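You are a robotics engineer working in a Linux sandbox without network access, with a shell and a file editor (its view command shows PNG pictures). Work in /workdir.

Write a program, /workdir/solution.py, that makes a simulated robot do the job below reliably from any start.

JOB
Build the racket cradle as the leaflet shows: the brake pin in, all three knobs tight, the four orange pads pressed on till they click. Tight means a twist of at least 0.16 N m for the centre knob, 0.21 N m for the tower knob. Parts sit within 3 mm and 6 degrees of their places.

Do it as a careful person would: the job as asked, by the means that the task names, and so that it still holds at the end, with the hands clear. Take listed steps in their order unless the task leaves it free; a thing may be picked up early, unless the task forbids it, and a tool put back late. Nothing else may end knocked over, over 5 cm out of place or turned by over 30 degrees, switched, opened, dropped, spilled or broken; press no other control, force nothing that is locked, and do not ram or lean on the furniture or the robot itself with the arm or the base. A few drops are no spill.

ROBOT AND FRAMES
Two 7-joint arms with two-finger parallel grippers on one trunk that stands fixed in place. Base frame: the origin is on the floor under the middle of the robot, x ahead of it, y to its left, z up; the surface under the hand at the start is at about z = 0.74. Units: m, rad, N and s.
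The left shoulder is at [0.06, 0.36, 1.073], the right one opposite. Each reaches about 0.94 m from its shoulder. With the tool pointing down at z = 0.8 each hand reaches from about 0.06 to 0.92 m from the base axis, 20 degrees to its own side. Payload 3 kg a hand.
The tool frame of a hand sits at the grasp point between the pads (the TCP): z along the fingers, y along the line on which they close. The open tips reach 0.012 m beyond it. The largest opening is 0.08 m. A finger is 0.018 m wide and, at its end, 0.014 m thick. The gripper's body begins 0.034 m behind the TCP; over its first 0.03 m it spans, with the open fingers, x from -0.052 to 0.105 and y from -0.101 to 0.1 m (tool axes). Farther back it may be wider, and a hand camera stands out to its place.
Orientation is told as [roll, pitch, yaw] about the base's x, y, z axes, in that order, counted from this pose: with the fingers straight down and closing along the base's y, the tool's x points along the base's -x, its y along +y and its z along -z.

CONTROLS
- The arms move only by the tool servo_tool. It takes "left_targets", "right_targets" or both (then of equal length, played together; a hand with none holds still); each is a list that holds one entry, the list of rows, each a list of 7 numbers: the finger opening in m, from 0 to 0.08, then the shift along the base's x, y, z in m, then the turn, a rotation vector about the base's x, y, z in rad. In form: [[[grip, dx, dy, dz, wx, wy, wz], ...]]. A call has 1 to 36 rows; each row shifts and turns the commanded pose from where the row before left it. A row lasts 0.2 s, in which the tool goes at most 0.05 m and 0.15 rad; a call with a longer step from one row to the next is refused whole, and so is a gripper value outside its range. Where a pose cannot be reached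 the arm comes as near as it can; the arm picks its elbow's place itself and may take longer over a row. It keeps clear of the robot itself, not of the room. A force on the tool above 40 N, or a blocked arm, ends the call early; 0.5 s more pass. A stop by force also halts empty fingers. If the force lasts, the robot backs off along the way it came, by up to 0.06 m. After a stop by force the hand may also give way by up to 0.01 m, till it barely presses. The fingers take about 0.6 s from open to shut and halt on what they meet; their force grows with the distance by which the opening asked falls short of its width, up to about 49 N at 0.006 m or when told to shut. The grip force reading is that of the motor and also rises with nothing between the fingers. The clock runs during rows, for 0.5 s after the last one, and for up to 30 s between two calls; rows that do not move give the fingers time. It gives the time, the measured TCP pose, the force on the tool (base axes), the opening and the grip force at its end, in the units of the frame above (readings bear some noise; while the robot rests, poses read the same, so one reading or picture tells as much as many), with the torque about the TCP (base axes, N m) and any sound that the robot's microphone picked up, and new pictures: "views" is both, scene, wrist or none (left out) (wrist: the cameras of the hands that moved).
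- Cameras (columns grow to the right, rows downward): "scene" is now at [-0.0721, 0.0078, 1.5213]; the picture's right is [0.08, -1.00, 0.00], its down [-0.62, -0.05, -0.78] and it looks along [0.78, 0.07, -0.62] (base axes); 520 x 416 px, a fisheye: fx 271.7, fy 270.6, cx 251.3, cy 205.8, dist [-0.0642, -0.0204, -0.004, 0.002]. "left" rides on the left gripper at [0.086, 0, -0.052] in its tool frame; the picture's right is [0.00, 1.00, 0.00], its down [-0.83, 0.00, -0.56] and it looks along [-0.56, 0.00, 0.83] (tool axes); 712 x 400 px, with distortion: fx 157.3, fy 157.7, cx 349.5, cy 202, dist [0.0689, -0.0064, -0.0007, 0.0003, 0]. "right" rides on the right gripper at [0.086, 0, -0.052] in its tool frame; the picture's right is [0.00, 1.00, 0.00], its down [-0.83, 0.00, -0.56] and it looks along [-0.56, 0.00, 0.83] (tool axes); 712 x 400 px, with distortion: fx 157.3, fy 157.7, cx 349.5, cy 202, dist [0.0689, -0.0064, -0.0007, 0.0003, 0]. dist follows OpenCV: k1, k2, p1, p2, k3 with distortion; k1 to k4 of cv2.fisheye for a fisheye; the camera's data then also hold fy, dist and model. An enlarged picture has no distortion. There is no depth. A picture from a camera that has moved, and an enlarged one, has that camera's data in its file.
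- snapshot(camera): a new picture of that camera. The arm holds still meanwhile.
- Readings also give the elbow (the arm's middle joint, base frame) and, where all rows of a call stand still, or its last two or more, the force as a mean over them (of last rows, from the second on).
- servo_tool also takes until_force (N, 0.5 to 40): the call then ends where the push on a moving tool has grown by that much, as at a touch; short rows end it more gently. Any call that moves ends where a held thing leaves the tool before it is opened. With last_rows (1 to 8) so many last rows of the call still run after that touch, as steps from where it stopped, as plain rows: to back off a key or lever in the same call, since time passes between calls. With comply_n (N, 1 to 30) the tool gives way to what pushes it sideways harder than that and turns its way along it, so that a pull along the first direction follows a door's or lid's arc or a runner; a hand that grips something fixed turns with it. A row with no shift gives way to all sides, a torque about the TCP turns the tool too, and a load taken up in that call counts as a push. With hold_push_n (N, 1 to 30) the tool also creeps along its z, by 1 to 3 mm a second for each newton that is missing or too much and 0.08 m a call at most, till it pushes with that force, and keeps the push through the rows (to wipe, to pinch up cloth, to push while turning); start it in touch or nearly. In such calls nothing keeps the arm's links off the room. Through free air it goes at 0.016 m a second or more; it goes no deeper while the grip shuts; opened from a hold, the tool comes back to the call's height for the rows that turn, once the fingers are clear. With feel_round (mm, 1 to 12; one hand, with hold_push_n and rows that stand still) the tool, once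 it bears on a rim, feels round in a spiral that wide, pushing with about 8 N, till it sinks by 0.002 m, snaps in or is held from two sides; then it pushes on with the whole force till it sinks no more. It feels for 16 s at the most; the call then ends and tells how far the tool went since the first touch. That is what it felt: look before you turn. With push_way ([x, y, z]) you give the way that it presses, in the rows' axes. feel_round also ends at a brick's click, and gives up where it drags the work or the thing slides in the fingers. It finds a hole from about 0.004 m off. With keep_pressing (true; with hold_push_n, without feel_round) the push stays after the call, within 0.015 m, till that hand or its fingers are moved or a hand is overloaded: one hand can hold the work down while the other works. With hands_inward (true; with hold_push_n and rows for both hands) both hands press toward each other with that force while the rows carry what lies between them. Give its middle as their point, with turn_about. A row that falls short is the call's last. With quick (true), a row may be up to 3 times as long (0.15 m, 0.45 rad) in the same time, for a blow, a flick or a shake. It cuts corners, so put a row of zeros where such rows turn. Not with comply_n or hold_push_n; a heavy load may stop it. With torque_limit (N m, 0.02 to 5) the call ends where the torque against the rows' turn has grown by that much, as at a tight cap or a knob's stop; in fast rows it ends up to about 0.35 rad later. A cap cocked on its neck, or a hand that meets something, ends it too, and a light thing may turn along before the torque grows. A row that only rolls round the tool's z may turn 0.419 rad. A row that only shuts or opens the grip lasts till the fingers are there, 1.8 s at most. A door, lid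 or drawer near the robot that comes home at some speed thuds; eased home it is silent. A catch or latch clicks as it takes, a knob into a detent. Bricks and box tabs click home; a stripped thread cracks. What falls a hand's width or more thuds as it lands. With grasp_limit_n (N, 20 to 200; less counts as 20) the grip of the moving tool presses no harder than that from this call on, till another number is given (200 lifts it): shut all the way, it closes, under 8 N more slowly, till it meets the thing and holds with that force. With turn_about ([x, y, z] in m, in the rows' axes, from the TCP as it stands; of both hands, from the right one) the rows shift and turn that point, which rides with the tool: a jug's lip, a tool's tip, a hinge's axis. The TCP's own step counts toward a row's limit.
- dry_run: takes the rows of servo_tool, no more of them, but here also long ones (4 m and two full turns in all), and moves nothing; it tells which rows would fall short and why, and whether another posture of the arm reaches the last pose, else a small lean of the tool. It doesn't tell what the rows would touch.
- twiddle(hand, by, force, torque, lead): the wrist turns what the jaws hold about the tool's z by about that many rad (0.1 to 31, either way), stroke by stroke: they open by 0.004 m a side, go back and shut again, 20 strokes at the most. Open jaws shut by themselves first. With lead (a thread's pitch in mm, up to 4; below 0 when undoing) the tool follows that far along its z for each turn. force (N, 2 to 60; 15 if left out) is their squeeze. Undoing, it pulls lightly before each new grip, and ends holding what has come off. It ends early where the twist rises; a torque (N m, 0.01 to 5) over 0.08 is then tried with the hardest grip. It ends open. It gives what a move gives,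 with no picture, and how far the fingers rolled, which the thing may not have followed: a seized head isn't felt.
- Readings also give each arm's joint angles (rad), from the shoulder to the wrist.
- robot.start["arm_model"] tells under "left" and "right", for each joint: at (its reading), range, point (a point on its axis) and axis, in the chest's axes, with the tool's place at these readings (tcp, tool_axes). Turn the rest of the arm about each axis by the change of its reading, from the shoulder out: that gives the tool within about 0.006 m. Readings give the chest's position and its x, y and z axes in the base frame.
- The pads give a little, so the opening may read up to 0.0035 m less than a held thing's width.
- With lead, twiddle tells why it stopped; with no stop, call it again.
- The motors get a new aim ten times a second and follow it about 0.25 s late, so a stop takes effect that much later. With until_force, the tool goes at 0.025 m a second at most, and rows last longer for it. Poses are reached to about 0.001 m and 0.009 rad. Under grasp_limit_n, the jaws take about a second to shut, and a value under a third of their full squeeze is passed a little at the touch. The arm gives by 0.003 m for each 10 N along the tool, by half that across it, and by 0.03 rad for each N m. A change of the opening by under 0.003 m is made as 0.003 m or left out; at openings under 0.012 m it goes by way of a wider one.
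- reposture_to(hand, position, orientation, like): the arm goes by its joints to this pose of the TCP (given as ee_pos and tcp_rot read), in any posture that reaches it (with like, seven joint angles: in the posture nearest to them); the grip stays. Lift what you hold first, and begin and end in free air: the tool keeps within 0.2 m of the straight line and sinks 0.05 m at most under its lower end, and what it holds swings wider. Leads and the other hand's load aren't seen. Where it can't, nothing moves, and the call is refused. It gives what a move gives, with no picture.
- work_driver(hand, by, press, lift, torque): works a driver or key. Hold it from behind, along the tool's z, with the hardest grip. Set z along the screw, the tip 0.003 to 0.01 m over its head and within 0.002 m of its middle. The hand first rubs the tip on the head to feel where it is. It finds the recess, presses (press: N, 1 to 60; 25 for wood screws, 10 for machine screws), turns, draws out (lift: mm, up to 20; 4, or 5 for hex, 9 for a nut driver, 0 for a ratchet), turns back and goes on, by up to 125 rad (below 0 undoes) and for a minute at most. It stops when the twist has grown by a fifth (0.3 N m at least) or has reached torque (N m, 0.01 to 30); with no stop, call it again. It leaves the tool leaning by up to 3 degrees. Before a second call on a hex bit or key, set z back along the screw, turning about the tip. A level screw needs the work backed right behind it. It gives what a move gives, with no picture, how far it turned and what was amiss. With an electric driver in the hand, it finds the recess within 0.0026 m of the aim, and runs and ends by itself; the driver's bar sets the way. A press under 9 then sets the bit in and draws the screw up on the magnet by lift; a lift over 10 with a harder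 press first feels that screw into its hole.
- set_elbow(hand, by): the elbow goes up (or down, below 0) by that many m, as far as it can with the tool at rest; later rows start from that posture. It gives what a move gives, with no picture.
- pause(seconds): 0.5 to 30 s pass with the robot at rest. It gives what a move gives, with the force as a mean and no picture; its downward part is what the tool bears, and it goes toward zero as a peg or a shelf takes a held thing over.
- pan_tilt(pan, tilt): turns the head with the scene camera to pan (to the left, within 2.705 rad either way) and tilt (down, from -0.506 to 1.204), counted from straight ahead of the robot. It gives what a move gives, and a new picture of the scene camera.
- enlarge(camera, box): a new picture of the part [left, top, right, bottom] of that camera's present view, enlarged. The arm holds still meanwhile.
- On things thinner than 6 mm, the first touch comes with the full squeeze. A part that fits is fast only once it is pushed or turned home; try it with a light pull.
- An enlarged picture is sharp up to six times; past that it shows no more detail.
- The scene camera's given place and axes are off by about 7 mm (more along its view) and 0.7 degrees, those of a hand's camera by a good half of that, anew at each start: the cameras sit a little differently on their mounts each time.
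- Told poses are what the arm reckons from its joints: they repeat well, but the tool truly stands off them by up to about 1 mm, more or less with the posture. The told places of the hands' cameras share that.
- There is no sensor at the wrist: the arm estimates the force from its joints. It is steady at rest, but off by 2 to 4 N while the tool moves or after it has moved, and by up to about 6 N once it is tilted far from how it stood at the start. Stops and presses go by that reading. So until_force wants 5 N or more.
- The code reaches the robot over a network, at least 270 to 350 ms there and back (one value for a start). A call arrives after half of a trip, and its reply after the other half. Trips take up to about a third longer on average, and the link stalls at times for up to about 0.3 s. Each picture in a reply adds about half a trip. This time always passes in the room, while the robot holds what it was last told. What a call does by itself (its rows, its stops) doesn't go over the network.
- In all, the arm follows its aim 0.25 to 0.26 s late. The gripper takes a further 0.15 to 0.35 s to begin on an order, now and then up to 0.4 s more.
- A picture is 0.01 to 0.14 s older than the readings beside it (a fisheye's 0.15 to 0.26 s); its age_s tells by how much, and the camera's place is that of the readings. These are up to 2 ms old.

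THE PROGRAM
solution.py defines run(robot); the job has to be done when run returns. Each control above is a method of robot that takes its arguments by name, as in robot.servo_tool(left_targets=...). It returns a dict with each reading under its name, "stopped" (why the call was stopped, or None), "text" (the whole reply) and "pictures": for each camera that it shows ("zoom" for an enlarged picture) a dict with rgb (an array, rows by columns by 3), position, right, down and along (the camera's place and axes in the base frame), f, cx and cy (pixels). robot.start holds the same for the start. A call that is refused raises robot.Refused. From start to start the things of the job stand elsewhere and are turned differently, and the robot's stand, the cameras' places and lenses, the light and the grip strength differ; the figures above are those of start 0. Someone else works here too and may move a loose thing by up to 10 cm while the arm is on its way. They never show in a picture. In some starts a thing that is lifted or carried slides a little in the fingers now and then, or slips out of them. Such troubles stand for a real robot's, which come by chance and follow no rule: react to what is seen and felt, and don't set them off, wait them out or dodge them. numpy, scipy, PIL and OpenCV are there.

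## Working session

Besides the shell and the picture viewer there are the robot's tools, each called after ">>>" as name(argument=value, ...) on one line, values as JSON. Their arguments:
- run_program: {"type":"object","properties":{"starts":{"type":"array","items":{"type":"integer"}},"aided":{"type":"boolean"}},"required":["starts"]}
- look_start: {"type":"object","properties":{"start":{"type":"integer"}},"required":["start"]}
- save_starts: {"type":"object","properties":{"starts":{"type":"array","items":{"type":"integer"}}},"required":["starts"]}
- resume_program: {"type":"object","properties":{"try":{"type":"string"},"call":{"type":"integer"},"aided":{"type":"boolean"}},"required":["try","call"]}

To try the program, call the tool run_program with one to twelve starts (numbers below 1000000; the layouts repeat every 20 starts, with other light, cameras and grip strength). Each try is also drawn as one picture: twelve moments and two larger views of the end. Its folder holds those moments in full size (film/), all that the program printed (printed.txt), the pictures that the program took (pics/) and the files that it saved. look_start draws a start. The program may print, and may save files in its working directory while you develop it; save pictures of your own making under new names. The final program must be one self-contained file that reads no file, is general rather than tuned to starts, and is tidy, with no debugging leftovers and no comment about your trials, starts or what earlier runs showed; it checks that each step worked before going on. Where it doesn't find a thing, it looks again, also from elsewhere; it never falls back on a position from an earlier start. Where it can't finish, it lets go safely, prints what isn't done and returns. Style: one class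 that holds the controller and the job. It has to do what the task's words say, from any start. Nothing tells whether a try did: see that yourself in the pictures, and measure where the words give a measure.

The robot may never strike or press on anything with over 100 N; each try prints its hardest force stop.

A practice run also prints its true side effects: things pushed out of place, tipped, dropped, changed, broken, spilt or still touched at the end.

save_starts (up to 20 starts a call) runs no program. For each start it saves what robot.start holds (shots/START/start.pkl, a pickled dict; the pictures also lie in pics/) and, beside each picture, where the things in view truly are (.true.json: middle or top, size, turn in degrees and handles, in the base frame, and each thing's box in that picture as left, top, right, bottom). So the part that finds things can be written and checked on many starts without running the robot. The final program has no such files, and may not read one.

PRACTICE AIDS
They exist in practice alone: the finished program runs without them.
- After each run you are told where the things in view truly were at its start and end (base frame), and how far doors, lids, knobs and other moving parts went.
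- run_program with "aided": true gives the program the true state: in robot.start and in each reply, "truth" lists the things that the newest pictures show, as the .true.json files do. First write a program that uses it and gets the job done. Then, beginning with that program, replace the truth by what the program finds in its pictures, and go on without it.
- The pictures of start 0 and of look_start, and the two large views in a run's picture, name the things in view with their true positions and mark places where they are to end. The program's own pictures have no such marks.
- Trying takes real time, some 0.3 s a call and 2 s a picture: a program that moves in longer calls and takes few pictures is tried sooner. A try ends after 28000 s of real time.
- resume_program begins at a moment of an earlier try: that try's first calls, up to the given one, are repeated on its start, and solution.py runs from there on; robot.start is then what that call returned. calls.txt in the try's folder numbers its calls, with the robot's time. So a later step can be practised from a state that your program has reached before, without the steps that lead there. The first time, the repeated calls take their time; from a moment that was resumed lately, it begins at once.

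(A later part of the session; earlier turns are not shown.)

```bash
cd /workdir; sed -n 1,560p src/f_job.py
```

```text
# ---------------------------------------------------------------------------------- the controller

HOMES = {'left': frame((330, 445, 1120), tool_axes(-QUARTER_TURN)), 'right': frame((300, -580, 1120), FINGERS_DOWN)}
SURE = 0.4
LONGEST_STRETCH = 714.0
LAMP = np.array([-488.0, -181.0])  # The lamp's pole, from the table's near left corner.
REACH = {'tower knob': (365, 770), 'pad': (365, 820)}  # How near to a shoulder and how far from it these can be fastened.
TIGHT = 0.4
STROKE = 2.0
PITCH = 1.0


class CradleBuilder:
    """Holds what is known of the table, moves the arms and builds the cradle.

    A step that goes wrong raises RuntimeError; it is then tried afresh from a new look.
    """

    def __init__(self, robot):
        self.robot = robot
        self.readings = dict(robot.start)
        self.things = []
        self.bounds = np.array([(150, -900), (FAR, 900)])
        self.left, self.right = self.hands = [self.new_hand(name) for name in HOMES]
        self.busy = None
        self.base = None
        self.cradle = []
        self.lost_at = None
        self.clicks = 0
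        self.doubts = []

    def new_hand(self, name):
        start = self.robot.start
        hand = Record(name=name, chain=arm_chain(start['arm_model'][name], start), opening=80.0, held=None, grasp=None,
                      held_width=0.0, bias=np.zeros(3), source=None, room=80.0, mount=np.eye(4), tint=TABLE_TINT,
                      home=HOMES[name], barred=[])
        picture = start['pictures'][name]
        hand.camera = inverse(self.tool(hand)) @ view_of(picture, np.eye(4)).told
        hand.lens = Record(f=picture['f'], axis=np.array([picture['cx'], picture['cy']]), bend=picture['dist'][:2],
                           size=np.array(picture['rgb'].shape[1::-1]))
        return hand

    # Readings and plain moves

    def call(self, control, **arguments):
        reply = getattr(self.robot, control)(**arguments)
        self.readings.update(reply)
        self.clicks += any(sound in str(reply.get('heard')) for sound in ('snap', 'click'))
        return reply

    def tool(self, hand):
        axes = Rotation.from_euler('xyz', self.readings[f'{hand.name}_tcp_rot']).as_matrix() @ FINGERS_DOWN
        return frame(np.array(self.readings[f'{hand.name}_ee_pos']) * 1000, axes)

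    def joints(self, hand):
        return np.array(self.readings[f'{hand.name}_joint angles'])

    def width(self, hand):
        return self.readings[f'{hand.name}_gripper_width'] * 1000

    def play(self, hand, poses, **options):
        """Moves the tool through the poses, one to a row, and returns the last reply."""
        poses = [self.tool(hand), *poses]
        rows = [np.r_[hand.opening / 1000, (b - a)[:3, 3] / 1000, rotvec(b[:3, :3] @ a[:3, :3].T)].tolist()
                for a, b in zip(poses, poses[1:])]
        for first in range(0, len(rows), 36):
            reply = self.call('servo_tool', **{f'{hand.name}_targets': [rows[first:first + 36]]}, **options)
            self.check_hold(hand, reply)
            if reply['stopped']:
                break
        return reply

    def move(self, hand, goal, step=20.0):
        """Moves straight through free air, unless the hand is as good as there."""
        miss = goal - self.tool(hand)
        if norm(miss[:3, 3]) > 2.5 or np.abs(miss[:3, :3]).max() > 0.02:
            self.arrive(hand, goal, self.play(hand, poses_between(self.tool(hand), goal, step)))

    def swing_to(self, hand, goal, joints):
        """Goes to the goal by the joints, and ends with the elbow up; tells whether the robot agreed to."""
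        angles = Rotation.from_matrix(goal[:3, :3] @ FINGERS_DOWN).as_euler('xyz')
        try:
            reply = self.call('reposture_to', hand=hand.name, position=(goal[:3, 3] / 1000).tolist(),
                              orientation=angles.tolist(), like=joints.tolist())
        except self.robot.Refused:
            return False
        self.check_hold(hand, reply)
        self.arrive(hand, goal, reply)
        return True

    def arrive(self, hand, goal, reply):
        if reply['stopped'] or norm((goal - self.tool(hand))[:3, 3]) > 15:
            hand.barred.append(goal)
            raise RuntimeError(f'the {hand.name} arm stopped: {reply["stopped"] or "it fell short"}')

    def feel_down(self, hand, goal, force=7.0, step=4.0):
        """Moves toward the goal until something is met, and tells how far above it the tool stopped."""
        self.play(hand, poses_between(self.tool(hand), goal, step=step), until_force=force)
        return self.tool(hand)[2, 3] - goal[2, 3]

    def lift(self, hand, by):
        if stopped := self.play(hand, poses_between(self.tool(hand), shifted(self.tool(hand), by * UP), step=12))['stopped']:
            raise RuntimeError(f'the {hand.name} arm stopped: {stopped}')

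    def draw_up(self, hand, by):
        """Lifts the held part gently; tells whether it came free."""
        poses = poses_between(self.tool(hand), shifted(self.tool(hand), by * UP), step=3)
        return not self.play(hand, poses, until_force=14)['stopped']

    def jaws(self, hand, opening, **options):
        hand.opening = float(opening)
        self.play(hand, [self.tool(hand)], **options)

    def check_hold(self, hand, reply):
        """If the part has left the fingers, notes where it has to be looked for."""
        if hand.held and (self.width(hand) < hand.held_width - 6 or 'left the tool' in (reply['stopped'] or '')):
            part, hand.held = hand.held, None
            self.lost_at = self.tool(hand)[:3, 3]
            self.jaws(hand, hand.room)
            raise RuntimeError(f'the {part.kind} slipped out of the fingers')

    # Ways through the room

    def ground(self, margin, heights=None):
        """The heights that a hand has to stay above."""
        return widened(height_map(self.things) if heights is None else heights, margin)

    def has_room(self, hand, posture, ground):
        """Tells whether the arm keeps off the table's things, the wall, the lamp, both shoulders and the other hand's home."""
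        links = link_points(posture)
        points = np.vstack([links, apply(posture.tool, HAND_CORNERS)])
        (x, y, z), corner = points.T, self.bounds.diagonal()
        taken = (y > corner[1] - 20) | (norm(points[:, :2] - corner - LAMP) < 49)
        for other in self.hands:
            taken |= (norm((points - other.chain.points[1])[:, :2]) < (105 if other is hand else 140)) & (z < 1150)
        taken |= (z > 1085) & (x < 450) & (y < -450 if hand is self.left else y > 365)
        return not taken.any() and overlap(ground, links) < 3

    def reaches(self, hand, tool, ground):
        """Tells whether the arm has room for a pose, and has not already failed to get to one like it."""
        posture = not any(alike(tool, pose) for pose in hand.barred) and elbow_up(hand.chain, tool)
        return bool(posture) and self.has_room(hand, posture, ground)

    def outline_points(self, hand):
        if hand.held:
            return np.vstack([hand_points(self.width(hand)), apply(hand.grasp, hand.held.shape.skin)])
        return hand_points(self.width(hand), hand.opening)

    def legs(self, hand, stops, ground):
        """The postures from stop to stop, or None.

        The first and the last leg are straight; those between go by the joints where the elbow would drift outward.
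        """
        legs, joints = [], self.joints(hand)
        for index, (start, stop) in enumerate(zip([self.tool(hand), *stops], stops)):
            postures = follow(hand.chain, joints, poses_between(start, stop, 50, 0.25))
            clear = postures and (index == 0 or all(self.has_room(hand, posture, ground) for posture in postures))
            by_joints = 0 < index < len(stops) - 1 and not (clear and abs(postures[-1].joints[2]) < 0.35)
            if by_joints:
                end = elbow_up(hand.chain, stop, 0.08)
                count = end and int(np.abs(end.joints - joints).max() / 0.04) + 2
                postures = end and [posture_of(hand.chain, between) for between in np.linspace(joints, end.joints, count)]
                clear = end and all(self.has_room(hand, posture, ground) for posture in postures[count // 4::3])
            if not clear:
                return None
            joints = postures[-1].joints
            legs.append(Record(stop=stop, postures=postures, by_joints=by_joints))
        return legs

    def route(self, hand, goal):
        """The lowest way to the goal, or None: up, then across and round in some order, then down."""
        a, b, points, ground = self.tool(hand), goal, self.outline_points(hand), self.ground(10)
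        middle = (a[:3, 3] + b[:3, 3]) / 4 + np.r_[hand.chain.points[1, :2] + (450, 0), min(a[2, 3], b[2, 3])] / 2
        ways = [[a, b], [a, frame(b[:3, 3], a[:3, :3]), b], [a, frame(a[:3, 3], b[:3, :3]), b],
                [a, frame(middle, a[:3, :3]), frame(middle, b[:3, :3]), b], [a, frame(middle, FINGERS_DOWN), b]]
        levels = [8 + max(pose[2, 3] + overlap(ground, apply(pose, points)) for p, q in zip([a, *way], way)
                          for pose in poses_between(p, q, 12, 0.1)) for way in ways]
        for extra, index in itertools.product((0, 70), np.argsort(levels + 25 * np.arange(len(ways)))):
            level = levels[index] + extra
            for _ in range(4):
                legs = self.legs(hand, [raised(stop, level) for stop in ways[index]] + [goal], ground)
                if not legs:
                    break
                lack = max([overlap(ground, apply(posture.tool, points)) + 8
                            for leg in legs if leg.by_joints for posture in leg.postures], default=0)
                if lack < 1:
                    return legs
                level = max(level, min(a[2, 3], b[2, 3])) + lack + 4
        return None

    def travel(self, hand, goal):
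        """Takes the hand, and what it holds, over everything on the table to the goal."""
        if self.busy not in (None, hand):
            self.park(self.busy)
        self.busy = hand
        for leg in self.route(hand, goal) or [None]:
            if leg and not leg.by_joints:
                self.move(hand, leg.stop, 25 if leg.stop is goal or hand.held else 48)
            elif not (leg and (self.swing_to(hand, leg.stop, leg.postures[-1].joints) or self.lead_along(hand, leg))):
                hand.barred.append(goal)
                raise RuntimeError(f'the {hand.name} arm finds no way')
        if not hand.held and abs(self.width(hand) - hand.opening) > 2.5:
            self.jaws(hand, hand.opening)

    def lead_along(self, hand, leg):
        """Leads the tool in rows along a leg that was meant for the joints; tells whether the arm had room for that."""
        stops, ground = [self.tool(hand)] + [posture.tool for posture in leg.postures[::-3][::-1]], self.ground(10)
        poses = [pose for a, b in zip(stops, stops[1:]) for pose in poses_between(a, b, 25)]
        postures = follow(hand.chain, self.joints(hand), poses)
        if not (postures and all(self.has_room(hand, posture, ground) for posture in postures[len(postures) // 4:])):
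            return False
        self.arrive(hand, leg.stop, self.play(hand, poses))
        return True

    def park(self, hand):
        self.busy = hand
        self.travel(hand, hand.home)
        self.busy = None

    # Looking

    def picture(self, hand, point=None, radius=None):
        """An enlarged picture of the ball around a point, or of all that the hand's camera sees."""
        lens, tool = hand.lens, self.tool(hand)
        middle, half = lens.size / 2, lens.size / 2
        if point is not None:
            local = apply(inverse(tool @ hand.camera @ hand.mount), point + radius * np.r_[np.eye(3)[:2], -np.eye(3)[:2],
                                                                                           [0.5 * UP, -0.5 * UP]])
            flat = np.clip(local[:, :2] / np.maximum(local[:, 2:], 5), -2, 2)
            square = np.minimum(norm(flat) ** 2, 5)[:, None]
            pixels = flat * (1 + lens.bend[0] * square + lens.bend[1] * square ** 2) * lens.f + lens.axis
            pixels = np.clip(pixels, 0, lens.size)
            half = half * np.clip((np.ptp(pixels, axis=0) / lens.size).max(), 1 / 6, 1)
            middle = np.clip((pixels.min(0) + pixels.max(0)) / 2, half, lens.size - half)
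        corners = [round(float(edge)) for edge in (*(middle - half), *(middle + half))]
        view = view_of(self.call('enlarge', camera=hand.name, box=corners)['pictures']['zoom'], hand.mount)
        view.masks = colour_masks(view, hand.tint)
        view.screens = [Record(kind='hand', shape=hand_shape(self.width(hand)), pose=tool)]
        if hand.held:
            hand.held.pose = tool @ hand.grasp
            view.screens.append(hand.held)
        return view

    def look(self, hand, point, offset, radius):
        """Takes a picture of the ball around a point; with the other hand if this one is empty and can't get there."""
        for viewer in [hand] if hand.held else sorted(self.hands, key=lambda other: other is not hand):
            tool = self.viewpoint(viewer, point, offset, radius)
            if tool is not None:
                self.travel(viewer, tool)
                return self.picture(viewer, point, radius)
        raise RuntimeError(f'the {hand.name} hand finds no place to look from')

    def viewpoint(self, hand, point, offset, radius):
        """The tool's pose that brings its camera as near to the offset from a point as the arm allows, or None."""
        ground, points, now = self.ground(10), self.outline_points(hand), self.tool(hand)
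        inward = unit((hand.chain.points[1] + (400, 0, 0) - point) * (1, 1, 0))
        yaws = np.r_[np.arctan2(-now[1, 0], -now[0, 0]), np.arange(-12, 12) * np.pi / 12]
        options = []
        for yaw, tilt, back in itertools.product(yaws, (0, 0.3, -0.3), (0, 50, 110, 180, 260)):
            axes, eye = tool_axes(yaw, tilt), point + offset + back * inward
            tool = frame(eye - axes @ hand.camera[:3, 3], axes)
            across, down, along = (point - eye) @ axes @ hand.camera[:3, :3]
            high = np.arctan2(down, along) - np.arctan2(radius, norm(point - eye)) * 0.75
            if abs(across) < along and down < 0.15 * along and stretch(hand.chain, tool) < LONGEST_STRETCH:
                turn = np.arccos(np.clip((np.trace(now[:3, :3].T @ axes) - 1) / 2, -1, 1))
                cost = 0.3 * turn + 2 * abs(tilt) + back / 50 + 8 * max(0, -0.9 - high) + self.effort(hand, tool)
                options.append((cost, tool))
        best = (np.inf, None)
        for cost, tool in sorted(options, key=lambda option: option[0])[:150]:
            rise = max(0, 12 + overlap(ground, apply(tool, points))) if cost < best[0] else BLOCKED
            if rise < 250 and cost + rise / 60 < best[0] and self.reaches(hand, shifted(tool, rise * UP), ground):
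                best = (cost + rise / 60, shifted(tool, rise * UP))
< truncated lines 273-318 >
...hing in self.loose(kind))
            if len(self.of(kind)) - doubtful == SHAPES[kind].count or index > 2 and len(self.loose(kind)) > doubtful:
                return
            if offset and (place[:2] > self.bounds[0] - 50).all() and (place[:2] < self.bounds[1]).all():
                self.overlook(place, offset, [kind])
        raise LookupError(f'no {kind} is to be seen on the table')

    def inspect(self, hand, part):
        """Measures a loose part in two close views and returns it, or the one of its kind that now lies there."""
        kind, radius, point = part.kind, part.shape.radius, centre(part)
        height = max(150, 1.3 * radius + 40) * UP
        lying = 0.8 < lean(part.pose) < 2.4
        side = 75 * unit(part.pose[:3, 2] * (1, 1, 0)) if lying else 45 * unit(self.tool(hand)[:3, 1] * (1, 1, 0))
        views = [self.look(hand, point, height + side, radius + 60)]
        self.notice(views[0], [kind])
        others = self.without(part, *(thing for thing in self.loose(kind) if norm(centre(thing) - point) < 20))
        slide(views[0], part, 10, others)
        views.append(self.look(hand, point, height - side, radius + 60))
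        around = point[:2] + [[-radius - 15], [radius + 15]]
        rivals = [part] + [rival for view in views for rival in detect(view, kind, others, around, 0.25)]
        best = max(rivals, key=lambda rival: settle(views, rival, others))
        if best.score < 0.3:
            self.things, self.lost_at = others, point
            self.notice(views[1], [kind])
            raise RuntimeError(f'the {kind} is not where it was')
        if kind == 'pad':
            find_hole_end(views, best)
            settle(views, best, others, 1.5)
        best.pose, best.score = grounded(best, others), max(best.score, SURE + 0.05)
        self.things = others + [best]
        return best

    def survey(self):
        """Finds the table, what stands on it and the parts, and calibrates both cameras."""
        views = []
        for hand, place in ((self.right, (400, -300, 1110)), (self.left, (400, 200, 1110))):
            self.travel(hand, frame(place, FINGERS_DOWN))
            views.append(self.picture(hand))
        self.base = self.find_fixture('base', views, self.bounds)
        self.cradle.append(self.base)
        self.lost_at = middle = centre(self.base)
        self.bounds = table_bounds(views, self.base)
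        for hand, view in zip((self.right, self.left), views):
            hand.tint = table_tint(view, self.bounds + [[20], [-20]])
            view.masks = colour_masks(view, hand.tint)
        trays = [self.find_fixture(kind, views, np.where(keep, self.bounds, middle[1]))
                 for kind, keep in zip(TRAYS, ([[1, 0], [1, 1]], [[1, 1], [1, 0]]))]
        self.find_rear()
        for hand, tray in zip(self.hands, trays):
            self.calibrate(hand, tray)
        self.find_rear()

    def find_rear(self):
        """Finds the bar and the leaflet behind the base; if the leaflet doesn't show, all room behind the bar is shunned."""
        middle, others, bars, leaflets = centre(self.base), self.without(*self.of('bar'), *self.of('leaflet')), [], []
        bounds = np.array([(middle[0] + 130, self.bounds[0, 1]), self.bounds[1]])
        for hand, side in ((self.left, 0), (self.right, -60), (self.left, 160), (self.right, -220)):
            view = self.look(hand, middle + (150, 0, -30), np.array([-150, side, 400]), 330)
            bars = detect(view, 'bar', others, self.bounds, SURE)[:1] or bars
            leaflets += find_leaflet(view, others + bars, bounds) if bars else []
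            if any(leaflet.score > 0.88 for leaflet in leaflets):
                break
        behind = thing_of('leaflet', frame(bars[0].pose[:3, 3] + 85 * X if bars else self.base.pose[:3, 3] + 280 * X))
        self.things = others + bars + [max(leaflets + [behind], key=lambda leaflet: leaflet.score)]

    def find_fixture(self, kind, views, bounds):
        """Takes the best match in the views; while there is none, looks from further places."""
        views = list(views)
        for place in [(560, 100, 1110), (560, -250, 1110), (560, 380, 1110), None]:
            found = [thing for view in views for thing in detect(view, kind, self.without(*self.of(kind)), bounds, 0.35)]
            if found:
                self.things.append(max(found, key=lambda thing: thing.score))
                return self.things[-1]
            if place:
                hand = self.hand_near(np.array(place))
                self.travel(hand, frame(place, FINGERS_DOWN))
                views = [self.picture(hand)]
        raise LookupError(f'the {kind} is not to be seen')

    def calibrate(self, hand, tray):
        """Finds how the camera sits on the hand from the parts on a tray, seen with the hand turned several ways."""
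        wanted = [kind for kind in PARTS if (kind in ('arm', 'support')) == (hand is self.left) and kind != 'bar']
        first = self.look(hand, centre(tray), np.array([-70, 0, 390]), 215)
        hand.tint = table_tint(first, self.bounds + [[20], [-20]])
        first.masks = colour_masks(first, hand.tint)
        settle([first], tray, self.things, 10)
        self.notice(first, wanted)
        marks = [thing for thing in self.loose() if thing.kind in wanted and thing.score > 0.5 and lean(thing.pose) < 0.1]
        for mark in marks:
            mark.pose = resting(mark.shape, rot(0, 0, heading(mark.pose)), centre(mark), self.things)
        middle, ground, views = np.r_[min(centre(tray)[0], 720), centre(tray)[1], TABLE], self.ground(10), [first]
        for x, y, yaw in ((-60, 0, -1.7), (-25, -45, 0), (85, 45, 0), (0, 0, 1.7), (-70, 0, 1.9)):
            pose = frame(middle + (x, y, 160), tool_axes(yaw))
            if self.reaches(hand, pose, ground):
                self.travel(hand, pose)
                views.append(self.picture(hand, middle, 135))
        sightings = [sighting(view, mark, self.things) for view in views for mark in marks]
        hand.mount = fit_mount([seen for seen in sightings if seen], marks, hand.mount)
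        first.pose = first.told @ hand.mount
        settle([first], tray, self.things, 8)
        self.notice(first, wanted)

    # Planning

    def plan(self, part, seats, slack, others=None, grips=None):
        """The cheapest way for one hand to take the part to one of the seats, or None.

        The hand may let go up to slack mm above the seat where it has no room further down.
        """
        heights = height_map(self.without(part) if others is None else others)
        grips = grips_of(part, HOLDS[part.kind], heights) if grips is None else grips
        if not grips:
            return None
        takes = np.array([grip.tool for grip in grips])
        puts = seats[None] @ (inverse(part.pose) @ takes)[:, None]
        turns = np.arccos(np.clip(((seats * part.pose)[:, :3, :3].sum((1, 2)) - 1) / 2, -1, 1))
        awkward = (np.array([[grip.cost] for grip in grips]) + 0.1 * turns + 0.6 * slant(puts) ** 2
                   + 2 * np.maximum(-puts[..., 2, 0] - 0.3, 0))
        costs = np.array([awkward + self.effort(hand, puts) + self.effort(hand, takes)[:, None] + 0.2 * (hand is not self.busy)
                          for hand in self.hands])
        grounds = [self.ground(margin, heights) for margin in (5, 2)]
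        known = {}

        def room(side, tool, grip, least):
            """How far the hand must stay above the pose, and what that costs; None if it can't get there."""
            key = side, grip.opening, grip.width, least, (np.round(tool, 2) + 0).tobytes()
            if key not in known:
                points = apply(tool, hand_points(grip.opening, grip.width))
                rises = [max(0, 1.2 + overlap(ground, points)) for ground in grounds]
                cost, rise = min((0.6 * index + 0.08 * rise + BLOCKED * (rise > least), rise) for index, rise in enumerate(rises))
                fits = cost < BLOCKED and all(self.reaches(self.hands[side], shifted(tool, up * UP), grounds[0])
                                              for up in (rise, 70))
                known[key] = (cost, rise) if fits else None
            return known[key]

        best = None
        for index in np.argsort(costs, axis=None)[:4000]:
            side, which, seat = np.unravel_index(index, costs.shape)
            cost, grip = costs[side, which, seat], grips[which]
            if cost > (best.cost - 0.05 if best else BLOCKED) or len(known) > 500:
                break
            end = room(side, puts[which, seat], grip, slack)
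            if end and (not best or cost + end[0] < best.cost) and room(side, grip.tool, grip, 2):
                best = Record(cost=cost + end[0], hand=self.hands[side], grip=grip, seat=seats[seat], early=end[1])
        return best

    @staticmethod
    def effort(hand, tools):
        """A cost for poses far out or with the camera turned away from the shoulder; huge where out of reach."""
        reach = stretch(hand.chain, tools)
        facing = (unit((hand.chain.points[1] - tools[..., :3, 3])[..., :2]) * unit(tools[..., :2, 0])).sum(-1)
        barred = (reach > LONGEST_STRETCH) | (slant(tools) > 1.65)
        return np.maximum(reach - 660, 0) / 60 + 0.15 * np.arccos(np.clip(facing, -1, 1)) + 2 * BLOCKED * barred

    def in_reach(self, grips):
        ground = self.ground(5)
        return [grip for grip in grips if any(self.effort(hand, grip.tool) < BLOCKED and self.reaches(hand, grip.tool, ground)
                                              for hand in self.hands)]

    def free_places(self, part, axes, shunned=None):
        """Poses with these axes in which the part lies level and clear, on a tray or between the two.

        Those come first that are near the part, roomy, within both arms' reach and out of the cradle's way.
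        """
        others = self.without(part)
        heights = height_map(others)
        high, low = widened(heights, 12), -widened(-heights, 6)
        left, right = (centre(self.of(kind)[0]) for kind in TRAYS)
        spots = np.stack(np.meshgrid(np.arange(self.bounds[0, 0] + 50, 860, 20), np.arange(right[1] - 80, left[1] + 81, 20),
                                     TABLE), -1).reshape(-1, 3)
        x, y, _ = spots.T
        spots = spots[((x < left[0] + 150) | (y < left[1] - 150)) & ((x < right[0] + 150) | (y > right[1] + 150))]
        reach = np.array([norm((spots - hand.chain.points[1])[:, :2]) for hand in self.hands])
        outside = (np.abs(apply(inverse(self.base.pose), spots)[:, :2]) - (260, 170)).max(1)
        crowding = sum(np.clip(under(widened(heights, room), spots) - TABLE - 12, 0, 50) for room in (40, 70, 100))
        costs = (norm(spots - centre(part)) + 3 * np.maximum(reach.max(0) - 740, 0) + 5 * np.maximum(340 - reach.min(0), 0)
                 + 2 * crowding + (1 if shunned is None else 6) * np.maximum(-outside, 0))
        footprint, chosen = (part.shape.skin - part.shape.middle) @ axes.T, []
        for spot in spots[np.argsort(costs)]:
            points = spot + footprint
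            if (all(norm((spot - centre(other))[:2]) > 60 for other in chosen) and points[:, 0].min() > self.bounds[0, 0] + 30
                    and under(high, points).max() < min(under(low, points).min() + 1, TABLE + 10)
                    and (shunned is None or norm(spot - shunned) > 120 + part.shape.radius)):
                chosen.append(copied(part, pose=resting(part.shape, axes, spot, others)))
                if len(chosen) == 8:
                    break
        return [other.pose for other in chosen]

    def stopover(self, part, onward, shunned=None):
        """A plan that puts the part down on the table, or None; onward gives the cost of going on from there."""
        shape, others = part.shape, self.without(part)
        grips = self.in_reach(grips_of(part, all_holds(part.kind), height_map(others)))
        roll = rot(0, 0, np.arctan2(*part.pose[2, :2]) if is_round(part.kind) and 0.25 < lean(part.pose) < 2.9 else 0)
        turns, found = likenesses(part.kind)[:, :3, :3], []
        rests = [(rest, period) for rest, period in shape.rests if part.kind != 'pin' or abs(rest[2, 2]) < 0.01]
        for rest, period in rests if grips else []:
            ranks = [enumerate(self.free_places(part, rot(0, 0, yaw) @ rest, shunned))
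                     for yaw in np.arange(0, max(period, 0.1), np.pi / 6)]
            for rank, place in sorted(itertools.chain(*ranks), key=lambda ranked: ranked[0]):
                there = copied(part, pose=place)
                for tips in [] if alike(place, part.pose) else ([(0, 0, 0)], 0.27 * np.r_[np.eye(3)[:2], -np.eye(3)[:2]]):
                    places = [resting(shape, place[:3, :3] @ rot(*tip) @ roll @ turn, centre(there), others)
                              for tip in tips for turn in turns]
                    plan = self.plan(part, np.array(places), 5, grips=grips)
                    if plan:
                        found += [(cost + plan.cost + 0.2 * rank + 0.3 * len(tips), plan)
                                  for cost in [onward(there)] if cost < BLOCKED]
                        break
                if len(found) > 5:
                    break
            if found:
                return min(found, key=lambda option: option[0])[1]
        return None

    def cost_of(self, part, seats, others):
        plan = self.plan(part, seats, FITS[part.kind].slack, others)
        return plan.cost if plan else BLOCKED

    def foreseen(self, count):
        """The cradle as it will stand after so many steps."""
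        cradle = list(self.cradle)
        for kind, carrier, seat in STEPS[len(cradle):count]:
            cradle.append(thing_of(kind, cradle[carrier].pose @ seat))
        return cradle

    def access(self, part):
        """The cost of taking a loose part past the fixtures and the cradle, as that will stand when the part is due."""
        cradle = self.foreseen(max(index for index, step in enumerate(STEPS) if step[0] == part.kind))
        return self.cost_of(part, part.pose[None], cradle + [thing for thing in self.things if thing.kind in FIXTURES])

    def hindrances(self, part):
        """The loose parts that leave the hand less room to take this one, the worst first."""
        def grips_without(*gone):
            return len(self.in_reach(grips_of(part, all_holds(part.kind), height_map(self.without(part, *gone)))))

        near = [thing for thing in self.loose() if thing is not part and thing.kind != 'bar'
                and norm(centre(thing) - centre(part)) < thing.shape.radius + part.shape.radius + 110]
        gains = [grips_without(thing) - grips_without(*(other for other in near if other is not thing)) for thing in near]
        least = grips_without() - grips_without(*near)
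        return [near[index] for index in np.argsort(gains)[::-1] if gains[index] > least]

    def haul(self, bar, seats):
        """A plan that slides the bar by a pair of its rods to where it can be taken by its middle, or None."""
```

```bash
cd /workdir; sed -n 560,1103p src/f_job.py
```

```text
        """A plan that slides the bar by a pair of its rods to where it can be taken by its middle, or None."""
        others, found = self.without(bar), []
        ground = self.ground(8, height_map(others))
        grips = grips_of(bar, ROD_HOLDS, height_map(others))
        for x, y, turn in itertools.product(range(-15, -136, -20), (0, 25, -25, 50, -50), (0, 0.12, -0.12, 0.25, -0.25)):
            place = shifted(turned(bar.pose, turn * UP, centre(bar)), (x, y, 0))
            if all(overlap(ground, apply(pose, bar.shape.skin)) < 1 for pose in poses_between(bar.pose, place, 10, 0.05)):
                plan = self.plan(bar, place[None], 1, grips=grips)
                onward = self.cost_of(copied(bar, pose=place), seats, others) if plan else BLOCKED
                if onward < BLOCKED:
                    found.append((0.5 * plan.cost + onward + np.hypot(x, y) / 150 + abs(turn), plan))
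        return min(found, key=lambda option: option[0])[1] if found else None

    def base_shift(self):
        """A plan for the least slide of the base that brings the seats of knobs and pads within reach; None if they are."""
        base, heights = self.base, height_map(self.without(self.base))
        late = [thing for thing in self.foreseen(len(STEPS)) if thing.kind in REACH]
        seats = apply(inverse(base.pose), np.array([thing.pose[:3, 3] for thing in late]))
        nearest, farthest = np.transpose([REACH[thing.kind] for thing in late])

        def excess(pose):
            spans = np.array([norm((apply(pose, seats) - hand.chain.points[1])[:, :2]) for hand in self.hands])
            return max(0, np.maximum(nearest - spans, spans - farthest).min(0).max())

        if excess(base.pose) < 12:
            return None
        ground, grips, options = self.ground(8, heights), grips_of(base, BOSS_HOLDS, heights), []
        for x, y, turn in itertools.product(range(-56, 57, 14), range(-42, 43, 14), np.linspace(-1.2, 1.2, 25)):
            place = shifted(turned(base.pose, turn * UP, centre(base)), (x, y, 0))
            if place[0, 3] > self.bounds[0, 0] + 90 and excess(place) < excess(base.pose) - 8:
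                options.append((excess(place) / 8 + (np.hypot(x, y) / 45) ** 2 + (turn / 0.45) ** 2, place))
        for _, place in sorted(options, key=lambda option: option[0]):
            if all(overlap(ground, apply(pose, base.shape.skin)) < 1 for pose in poses_between(base.pose, place, 10, 0.08)):
                if plan := self.plan(base, place[None], 1, grips=grips):
                    return plan
        return None

    def touches(self, part, ground):
        """The poses in which the shut fingertips of a hand can bear on the top of a part, the most upright first."""
        own, points, found = height_map([part]), hand_points(0), []
        spots = {tuple(apply(part.pose, point).round()) for point, _, _ in all_holds(part.kind)[:3]}
        for tilt, spot, yaw in itertools.product((0, 0.35, -0.35, 0.7, -0.7), sorted(spots), np.arange(24) * np.pi / 12):
            tool = frame(spot, tool_axes(yaw, tilt))
            tool = shifted(tool, overlap(own, apply(tool, points[points[:, 2] > 11])) * UP)
            if overlap(own, apply(tool, points)) < 0.5 and overlap(ground, apply(tool, points)) < -3:
                found += [(hand, tool) for hand in self.hands
                          if self.effort(hand, tool) < BLOCKED and self.reaches(hand, tool, ground)]
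        return found

    def outlets(self, part):
        """The straight slides that are free and bring a part to where it can be gripped, the shortest first."""
        others, skin = self.without(part), apply(part.pose, part.shape.skin)
        heights = height_map(others)
        low = height_map([thing for thing in others if apply(thing.pose, thing.shape.corners)[:, 2].min() < skin[:, 2].max()])
        for length, way in itertools.product((40, 70, 110, 150), np.c_[circle(1, count=16), np.zeros(16)]):
            spot = centre(part) + length * way
            there = copied(part, pose=resting(part.shape, part.pose[:3, :3], spot, others))
            if (np.abs(spot[:2] - self.bounds.mean(0)) < np.ptp(self.bounds, axis=0) / 2 - 50).all() and all(
                    overlap(low, skin + step * way) < 2.5 for step in range(10, length + 1, 10)):
                if len(self.in_reach(grips_of(there, all_holds(part.kind), widened(heights, 12)))) > 1:
                    yield length * way

    # Handling

    def grip(self, part, plan):
        """Grips the part as planned, after a last look at it from between the fingers."""
        hand, grip = plan.hand, plan.grip
        hand.opening = grip.opening
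        clearance = 10 + overlap(self.ground(6), apply(grip.tool, hand_points(grip.opening)))
        self.travel(hand, shifted(grip.tool, max(55, clearance) * UP))
        view, others, seen = self.picture(hand, centre(part), part.shape.radius + 15), self.without(part), copied(part)
        slide(view, seen, 6, others)
        refine([view], seen, [2, 2, 0.5, 0.001, 0.001, 0.001], reaches_for(view, seen, 1.5), others)
        found = agreement(view, seen, others) > 0.25
        if not found and shown_share(view, seen, others) > 0.3:
            part.score, self.lost_at = 0.0, centre(part)
            raise RuntimeError(f'the {part.kind} has moved')
        correction = (centre(seen) - centre(part)) * (1, 1, 0) * found
        goal, part.pose = shifted(grip.tool, correction), shifted(part.pose, correction)
        if self.feel_down(hand, shifted(goal, 10 * UP), step=5) > 2.5 or self.feel_down(hand, goal, step=2.5) > 3:
            self.lift(hand, 50)
            raise RuntimeError(f'the fingers met something on their way to the {part.kind}')
        self.jaws(hand, 0, grasp_limit_n=20 if part.kind in SOFT else 200)
        if not -(8 if part.kind in SOFT else 5.5) < self.width(hand) - grip.width < 2.5:
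            self.jaws(hand, grip.opening)
            self.lift(hand, 50)
            raise RuntimeError(f'the fingers missed the {part.kind}')
        grasp = inverse(self.tool(hand)) @ part.pose
        line = grasp[:3, :3] @ part.pose[:3, :3].T @ goal[:3, 1]
        grasp = turned(grasp, swing(line, Y), apply(grasp, grip.point))
        hand.grasp = shifted(grasp, -apply(grasp, grip.point)[1] * Y)
        hand.held, hand.held_width, hand.room = part, self.width(hand), grip.opening
        self.things, hand.source = others, part.pose

    def take(self, part, plan):
        self.grip(part, plan)
        self.gauge_grasp(plan.hand)
        if not self.draw_up(plan.hand, 15):
            self.let_go(plan.hand)
            raise RuntimeError(f'the {part.kind} is caught')

    def drag(self, part, plan):
        """Slides the part over the table to its planned place."""
        hand, motion = plan.hand, plan.seat @ inverse(part.pose)
        self.grip(part, plan)
        poses = poses_between(self.tool(hand), motion @ self.tool(hand), 4, 0.02)
        self.play(hand, [shifted(pose, UP) for pose in poses], until_force=30)
        self.let_go(hand)

    def coax(self, part):
        """Slides a part that no grip can get at into the open, under the fingertips; tells whether there was a way to."""
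        ground, points = self.ground(3, height_map(self.without(part))), hand_points(0)
        touches = self.touches(part, ground)
        for shift, (hand, tool) in itertools.product(self.outlets(part) if touches else [], touches):
            poses = poses_between(tool, shifted(tool, shift), 5)
            if all(overlap(ground, apply(pose, points)) < -3 for pose in poses) and self.reaches(hand, poses[-1], ground):
                hand.opening = 0
                self.travel(hand, shifted(tool, 20 * UP))
                self.feel_down(hand, shifted(tool, -4 * UP), force=6, step=1.5)
                start = shifted(self.tool(hand), -3 * UP)
                self.play(hand, [start, *poses_between(start, shifted(start, shift), 5)], until_force=25)
                self.lift(hand, 30)
                part.pose = resting(part.shape, part.pose[:3, :3], centre(part) + shift, self.without(part))
                self.lost_at = centre(part)
                self.overlook(self.lost_at, wanted=[part.kind])
                return True
        return False

    def gauge_grasp(self, hand):
        """Measures the part just gripped; as its height is still known, this also tells how the camera misjudges depth."""
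        expected, hand.bias = apply(hand.grasp, hand.held.shape.middle), np.zeros(3)
        self.measure_grasp(hand)
        seen, axes = apply(hand.grasp, hand.held.shape.middle), self.tool(hand)[:3, :3]
        way = unit(seen - hand.camera[:3, 3])
        weighted = axes @ way / np.square([0.7, 0.7, 0.35])
        hand.bias = way * np.clip(weighted @ axes @ (seen - expected) / (weighted @ axes @ way + 0.1), -4, 4)
        hand.grasp = shifted(hand.grasp, -hand.bias)

    def let_go(self, hand, away=45):
        """Opens the fingers and lifts them clear; the part is taken to stay where it was held."""
        part, hand.held = hand.held, None
        part.pose = self.tool(hand) @ hand.grasp
        self.things.append(part)
        self.jaws(hand, hand.room)
        self.lift(hand, away)
        return part

    def measure_grasp(self, hand):
        """Finds how the part sits in the fingers now; it may have slid or swung about the line between the pads."""
        part, tool = hand.held, self.tool(hand)
        view = self.picture(hand, apply(tool @ hand.grasp, part.shape.middle), min(part.shape.radius + 8, 110))
        view.screens = view.screens[:1]
        trials = [(0, 0, 0, 0)] + [(0.06, x, z, turn) for x, z, turn in
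                                   [(0, 4, 0), (0, 8, 0), (4, 0, 0), (-4, 0, 0), (0, -4, 0), (0, 0, 0.12), (0, 0, -0.12),
                                    (0, 0, 0.3), (0, 0, -0.3)]]
        before, across = shifted(hand.grasp, hand.bias), 0.02 if part.kind in SOFT else 0.5
        best, best_score = tool @ before, 0.3
        for handicap, x, z, turn in trials:
            trial = copied(part, pose=tool @ shifted(turned(before, turn * Y, np.zeros(3)), (x, 0, z)), carrier=hand)
            doubt = [3, across, 3, 0.02, 0.1, 0.02] if handicap else [2, across, 2, 0.01, 0.03, 0.02]
            refine([view], trial, doubt, reaches_for(view, trial, 2.5 if handicap else 1.5), axes=tool[:3, :3])
            score = agreement(view, trial, []) - handicap
            if score > best_score:
                best, best_score = trial.pose, score
            if best_score > 0.62:
                break
        hand.grasp = shifted(inverse(tool) @ best, -hand.bias)

    def put_down(self, part, plan):
        """Takes the part to a place on the table."""
        hand = plan.hand
        self.take(part, plan)
        self.travel(hand, shifted(plan.seat @ inverse(hand.grasp), 30 * UP))
        self.measure_grasp(hand)
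        self.set_down(hand, shifted(plan.seat, plan.early * UP))

    def set_down(self, hand, pose):
        goal = pose @ inverse(hand.grasp)
        floor = overlap(self.ground(2), apply(goal, hand_points(hand.room, hand.held_width)))
        self.feel_down(hand, shifted(goal, max(8, floor + 1) * UP), step=5)
        self.feel_down(hand, shifted(goal, max(-1, floor + 0.5) * UP), force=6, step=1.5)
        self.let_go(hand)

    def carry_along(self, thing, pose):
        """Gives a thing of the cradle a new pose, and moves all that sits on it."""
        for other in self.things:
            if other.carrier is thing:
                self.carry_along(other, pose @ inverse(thing.pose) @ other.pose)
        thing.pose = pose

    def track(self, view, thing, doubt):
        """Measures a thing of the cradle anew, if the view bears it out."""
        others, trials = self.without(thing), []
        height, tilt = (0.1, 0.003) if thing.kind == 'arm' else (0.02, 2e-4)
        for turn in (0, 0.04, -0.04, 0.08, -0.08, 0.13, -0.13) if doubt > 3 else (0,):
            trial = copied(thing, pose=turned(thing.pose, turn * UP, centre(thing)))
            if doubt > 3:
                slide(view, trial, 2 * doubt, others)
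            refine([view], trial, [doubt, doubt, height, tilt, tilt, doubt / 120], reaches_for(view, trial, doubt + 1), others)
            trials.append((agreement(view, trial, others) - 0.2 * abs(turn), trial.pose))
        score, pose = max(trials, key=lambda trial: trial[0])
        if score > 0.35:
            self.carry_along(thing, pose)
        return score > 0.35

    def find_cradle(self, hand):
        """Measures the base and the bar on it from above; if they have been moved, finds them again."""
        for offset in ((-40, 0, 260), (-70, 0, 390), (-50, 190, 300), (-50, -190, 300)):
            view = self.look(hand, centre(self.base), np.array(offset), 0.85 * offset[2])
            if not self.track(view, self.base, 6):
                found = detect(view, 'base', self.loose(), self.bounds, 0.3)
                if not found:
                    continue
                self.carry_along(self.base, found[0].pose)
            for bar in self.of('bar'):
                if bar.carrier:
                    self.track(view, bar, 5)
            return
        raise LookupError('the base is not to be seen')

    def insert(self, hand, carrier, seat):
        """Lowers the held part onto its rod or into its hole and lets go; the seat is given in the carrier's frame."""
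        fit = FITS[hand.held.kind]

        def above(height):
            return shifted(carrier.pose @ seat @ inverse(hand.grasp), height * UP)

        def height():
            return self.tool(hand)[2, 3] - above(0)[2, 3]

        for _ in range(4):
            self.aim_at(hand, carrier, apply(carrier.pose @ seat, np.zeros(3)) + fit.entry * UP, above(fit.entry + 25))
            self.travel(hand, above(fit.entry + 22))
            self.measure_grasp(hand)
            end = max(fit.short - 1, 1 + overlap(self.ground(2), apply(above(0), hand_points(hand.room, hand.held_width))))
            if end > fit.on or not self.reaches(hand, above(end), self.ground(2)):
                raise RuntimeError(f'the {hand.held.kind} has slid too far in the fingers')
            self.move(hand, above(fit.entry + 14), step=6)
            self.feel_down(hand, above(fit.entry + 5), step=3)
            self.feel_down(hand, above(end), step=2)
            if height() > fit.on:
                self.play(hand, [self.tool(hand)] * 2, hold_push_n=8, feel_round=4, push_way=[0, 0, -1])
                if max(fit.on, end + 3) < height() < fit.entry - 3:
                    self.feel_down(hand, shifted(self.tool(hand), (end - height()) * UP), force=10, step=2)
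            if height() < fit.on + 1 or not self.draw_up(hand, fit.entry + 12 - height()):
                part = self.let_go(hand, 20 if is_round(hand.held.kind) else 35)
                part.carrier, part.seat = carrier, seat
                return part
        raise RuntimeError(f'the {hand.held.kind} does not go on')

    def aim_at(self, hand, carrier, point, hover):
< truncated lines 252-273 >
...               raise
            before = carrier.pose
            if self.track(self.picture(hand, point - 15 * UP, 110 if carrier is self.base else 60), carrier, 2):
                return
            self.find_cradle(hand)
            change = carrier.pose @ inverse(before)
            pose, point = change @ pose, apply(change, point)

    def height_over(self, part):
        """Looks at a part on its rod and tells how far it stands above its seat; None if it isn't there.

        A part that seems to stand high is also seen from the other side.
        """
        hand, seat, heights = self.busy or self.hand_near(centre(part)), part.carrier.pose @ part.seat, []
        others, entry, middle = self.without(part), FITS[part.kind].entry, apply(seat, part.shape.middle)
        outward = unit((seat[:3, 3] - centre(self.base) - (1, 0, 0)) * (1, 1, 0))
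        tips, tilt = ((0, -0.05, -0.1), 0.04) if part.kind in TIPPING else ((0,), 0.02)
        for side in (cross(UP, outward), -cross(UP, outward), outward):
            view = self.look(hand, middle, 130 * UP + 85 * side, max(part.shape.radius + 25, 60))
            self.track(view, part.carrier, 2)
            seat = part.carrier.pose @ part.seat
            trials = [copied(part, pose=shifted(turned(seat, tip * seat[:3, 1], middle * (1, 1, 0) + seat[2, 3] * UP), up * UP))
                      for tip in tips for up in np.arange(0, entry + 4, 2.0)]
            trials.sort(key=lambda trial: -edge_support(view, trial, others, 2.0)[0])
            for trial in trials[:3]:
                refine([view], trial, [0.8, 0.8, 3, tilt, tilt, 0.3 if is_round(part.kind) else 0.06],
                       reaches_for(view, trial, 2.5), others)
            best = max(trials[:3], key=lambda trial: rate([view], trial, others))
            if best.score > SURE and norm((best.pose - seat)[:2, 3]) < 3:
                heights.append(centre(best)[2] - middle[2])
                part.pose = shifted(best.pose, (max(0, np.mean(heights)) - heights[-1]) * UP)
                if len(heights) == 2 or heights[0] < FITS[part.kind].short + 2:
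                    break
        return np.mean(heights) if heights else None

    def from_above(self, point, opening, sweep=(0,), line=np.zeros(3), tilts=(0,)):
        """A hand and a pose at a point in which it has room, also when turned by the angles of the sweep.

        The fingers close along the line, if one is given and room allows.
        """
        ground, roomy, outer, options = self.ground(2), self.ground(6), hand_points(opening), []
        for hand, yaw, tilt in itertools.product(self.hands, np.arange(24) * np.pi / 12, tilts):
            tools = np.array([frame(point, tool_axes(yaw + angle, tilt)) for angle in sweep])
            points = np.vstack([apply(tool, outer) for tool in tools])
            rise = max(0, overlap(ground, points) + 1)
            cost = rise + max(0, overlap(roomy, points)) / 20 + self.effort(hand, tools).max() + 6 * abs(tilt)
            options.append((cost + 2 * abs(tools[0, :3, 0] @ line) + (hand is not self.busy), rise, hand, tools))
        for cost, rise, hand, tools in sorted(options, key=lambda option: option[0]):
            if cost < 20 and all(self.reaches(hand, tool, ground) for tool in tools):
                return hand, shifted(tools[0], rise * UP)
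        raise RuntimeError('no hand has room there')

    def press(self, top, opening, force):
        """Presses on the top of a part with the fingertips; a far-stretched arm gives a long way before it bears down."""
        hand, tool = self.from_above(top + 14 * UP, opening, tilts=(0, 0.25, -0.25, 0.5, -0.5))
        hand.opening = opening
        self.travel(hand, shifted(tool, (35 if opening else 12) * UP))
        self.feel_down(hand, shifted(tool, UP), step=4)
        self.feel_down(hand, shifted(tool, -36 * UP), force=force, step=1.1)
        self.lift(hand, 40)

    def tighten(self, knob, height):
        """Runs a knob down its thread, in strokes that keep the fingers clear of its neighbours; tells whether it got tight.

        Where the cradle gives way, the hand circles round the knob in a stroke; the next one begins on that circle's middle.
        """
        opening, across = 2 * knob.shape.corners[:, 0].max() + 15, knob.carrier.pose[:3, 1] * (knob.carrier is not self.base)
        hand, tool = self.from_above(apply(knob.pose, (0, 0, 16)) - height * UP, opening, np.linspace(0, -STROKE, 5), across)
        hand.opening, chord = opening, (np.eye(3) - rot(0, 0, -STROKE))[:2, :2]
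        self.travel(hand, shifted(tool, (height + 25) * UP))
        if any(self.feel_down(hand, shifted(tool, (height + up) * UP), step=step) > 4 for up, step in ((10, 4), (0, 2.5))):
            self.lift(hand, 25)
            return False
        for count in range(1, 36):
            start = self.tool(hand)
            text = self.call('twiddle', hand=hand.name, by=STROKE, force=25, torque=TIGHT, lead=PITCH)['text']
            hand.opening = max(opening, self.width(hand))
            if 'torque asked for' in text or 'hold nothing' in text:
                break
            miss = np.r_[np.linalg.solve(chord, (self.tool(hand) - start)[:2, 3]) + (start - tool)[:2, 3], 0]
            tool = shifted(tool, unit(miss) * np.clip(norm(miss) - 1.2, 0, 5))
            goal = shifted(tool, max(0, height - count * PITCH * STROKE / (2 * np.pi)) * UP)
            if self.play(hand, poses_between(self.tool(hand), goal), until_force=9)['stopped']:
                break
        self.jaws(hand, opening)
        self.lift(hand, 25)
        return 'torque asked for' in text

    # The job

    def fetch(self, kind, carrier, seat):
        """Gets a part of the kind into a hand, held so that it can go to its seat."""
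        slack, short = FITS[kind].slack, FITS[kind].short
        for _ in range(8):
            seats = shifted(carrier.pose @ seat, short * UP) @ likenesses(kind)
            self.search(kind)
            parts = [part for part in self.loose(kind) if part.score > SURE]
            parts = [part for part in parts if norm(centre(part) - seats[0, :3, 3]) < part.shape.radius + 25] or parts
            plans = [self.plan(part, seats, slack) for part in parts]
            index = min(range(len(parts)), key=lambda i: plans[i].cost if plans[i] else BLOCKED + lean(parts[i].pose))
            part = self.inspect(plans[index].hand if plans[index] else self.hand_near(centre(parts[index])), parts[index])
            plan = self.plan(part, seats, slack)
            if plan:
                self.take(part, plan)
                return plan
            self.rearrange(part, seats)
        raise RuntimeError(f'the {kind} could not be brought to hand')

    def rearrange(self, part, seats):
        """Brings a part that can't go straight to its seat to a better place, or else puts a neighbour out of its way."""
        def onward(there):
            cost = 2 * self.cost_of(there, seats, self.without(part))
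            return min(cost, 12) if lean(there.pose) < lean(part.pose) - 0.8 else cost

        if plan := self.stopover(part, onward):
            self.put_down(part, plan)
        elif plan := part.kind == 'bar' and self.haul(part, seats):
            self.drag(part, plan)
        elif not (any(self.put_aside(thing, centre(part)) for thing in (*self.hindrances(part), part)) or self.coax(part)):
            raise RuntimeError(f'no way is found to take the {part.kind}')

    def put_aside(self, part, shunned):
        """Moves a loose part away from a point, to where it can be taken later; tells whether there was a way to."""
        plan = self.stopover(part, self.access, shunned)
        if plan:
            part = self.inspect(plan.hand, part)
            plan = self.stopover(part, self.access, shunned)
        if plan:
            self.put_down(part, plan)
        return bool(plan)

    def clear_site(self):
        """Moves those loose parts aside that the bar would come down on, or that the cradle would shut in as it grows."""
        bar = next(thing for thing in self.foreseen(len(STEPS)) if thing.kind == 'bar')
        for part in self.loose():
            if part.kind == 'bar' or part.score < SURE or norm(centre(part) - centre(self.base)) > 320 + part.shape.radius:
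                continue
            struck = not bar.carrier and overlap(widened(height_map([part]), 12), apply(bar.pose, bar.shape.skin)) > -4
            later = self.access(part)
            if struck or later > 2.5 and later > 1 + self.cost_of(part, part.pose[None], self.without(*self.loose())):
                self.put_aside(part, centre(self.base))

    def place_base(self):
        """Slides the base, if need be, to where all of the cradle will be within reach."""
        for _ in range(3):
            plan = self.base_shift()
            if not plan:
                return
            self.attempt(self.drag, self.base, plan)
            self.base.pose = frame(np.r_[self.base.pose[:2, 3], TABLE], rot(0, 0, heading(self.base.pose)))
            self.things = self.without(self.base) + [self.base]
            self.find_cradle(plan.hand)

    def mount(self, kind, carrier, upright):
        """Puts a part on its seat, given in the frame of the thing that carries it, and makes sure that it sits."""
        part = None
        self.left.barred, self.right.barred = [], []
        for _ in range(8):
            try:
                if not (part and part.carrier):
                    self.clear_site()
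                    plan, self.clicks = self.fetch(kind, carrier, upright), 0
                    part = self.insert(plan.hand, carrier, inverse(carrier.pose) @ shifted(plan.seat, -FITS[kind].short * UP))
                return self.secure(part, upright)
            except RuntimeError as setback:
                print(f'{kind}: {setback}; trying again')
                self.recover()
        raise LookupError(f'the {kind} could not be put on')

    def secure(self, part, upright):
        """Checks that a part sits on its seat, and presses or screws it home as its kind needs."""
        kind, tight = part.kind, False
        for attempt in range(6):
            height = self.height_over(part)
            if height is None:
                self.find_cradle(self.busy)
                height = self.height_over(part)
            if height is None:
                part.carrier, self.lost_at, self.things = None, centre(part), self.without(part)
                raise RuntimeError(f'the {kind} is not on its seat')
            fast = tight if kind in KNOBS else self.clicks > 0 or kind != 'pad'
            if fast and height < (3 if kind in TIPPING else 2.2 + 0.4 * attempt):
                return part
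            if height > FITS[kind].entry - 3 or attempt == 5:
                break
            if kind in KNOBS:
                tight = self.tighten(part, max(height, 0))
                self.flatten(part)
                self.find_cradle(self.busy)
            else:
                point, opening = PRESSES[kind]
                top = apply(part.carrier.pose @ upright, point) + height * UP
                self.press(top, opening, min(39, 27 + 6 * attempt if kind == 'pad' else 12 + 5 * attempt))
        if height < 4.5:
            self.doubts.append(f'{kind} (it is on, but was not felt or heard to go home)')
            return part
        part.carrier, part.score = None, 1.0
        raise RuntimeError(f'the {kind} is stuck above its seat')

    def square_bar(self):
        """Turns the bar back in line with the base, by a tower knob, if it has crept round in the play of its pin."""
        bar, = self.of('bar')
        for _ in range(3):
            self.find_cradle(self.busy)
            askew = (heading(bar.pose) - heading(self.base.pose) + QUARTER_TURN) % HALF_TURN - QUARTER_TURN
            if not 0.012 < abs(askew) < 0.07:
                return
            knob = min(self.of('tower knob'), key=lambda knob: norm((centre(knob) - (480, 0, 0))[:2]))
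            hand, tool = self.from_above(apply(knob.pose, (0, 0, 18)), 47, line=bar.pose[:3, 1])
            hand.opening = 47
            self.travel(hand, shifted(tool, 25 * UP))
            if self.feel_down(hand, tool, step=3) < 3:
                self.jaws(hand, 0, grasp_limit_n=20)
                goal = turned(self.tool(hand), -(askew + 0.004 * np.sign(askew)) * UP, centre(bar))
                self.play(hand, poses_between(self.tool(hand), goal, 1.5), until_force=15)
                self.jaws(hand, 47, grasp_limit_n=200)
            self.lift(hand, 25)

    def flatten(self, knob):
        """Notes that what lies under a tightened knob lies flat."""
        for thing in self.things:
            if thing.kind in TIPPING and thing.carrier and norm((thing.pose - knob.pose)[:2, 3]) < 10:
                thing.pose = thing.carrier.pose @ thing.seat

    def recover(self):
        """Puts what a hand still holds back where it was taken, or else on a free spot."""
        for hand in self.hands:
            part = hand.held
            if not part:
                continue
            ground = self.ground(2)
            places = [hand.source] + [place for pose in (hand.source, self.tool(hand) @ hand.grasp)
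                                      for place in self.free_places(part, pose[:3, :3])]
            for place in places:
                tool = shifted(place @ inverse(hand.grasp), 6 * UP)
                if (hand.held and apply(place, part.shape.corners)[:, 2].min() < TABLE + 16
                        and overlap(ground, apply(tool, self.outline_points(hand))) < 0 and self.reaches(hand, tool, ground)):
                    try:
                        self.travel(hand, shifted(tool, 35 * UP))
                        self.set_down(hand, place)
                    except RuntimeError as setback:
                        print(f'{part.kind}: {setback}')
            if hand.held:
                self.feel_down(hand, frame(self.tool(hand)[:3, 3] * (1, 1, 0) + TABLE * UP, self.tool(hand)[:3, :3]))
                self.let_go(hand)

    def attempt(self, action, *arguments):
        """Carries out an action; if it fails, says why and empties the hands."""
        try:
            action(*arguments)
        except (LookupError, RuntimeError, self.robot.Refused) as trouble:
            print(f'Broke off: {trouble}.')
            self.recover()

    def assemble(self):
        self.survey()
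        self.find_cradle(self.busy)
        self.place_base()
        for kind, carrier, seat in STEPS[len(self.cradle):]:
            self.cradle.append(self.mount(kind, self.cradle[carrier], seat))
        self.square_bar()

    def build(self):
        self.attempt(self.assemble)
        if self.busy:
            self.attempt(self.park, self.busy)
        undone = self.doubts + [kind for kind, _, _ in STEPS[max(1, len(self.cradle)):]]
        print(f'Not done: {", ".join(undone)}.' if undone else 'The cradle is built.')


def run(robot):
    CradleBuilder(robot).build()
```

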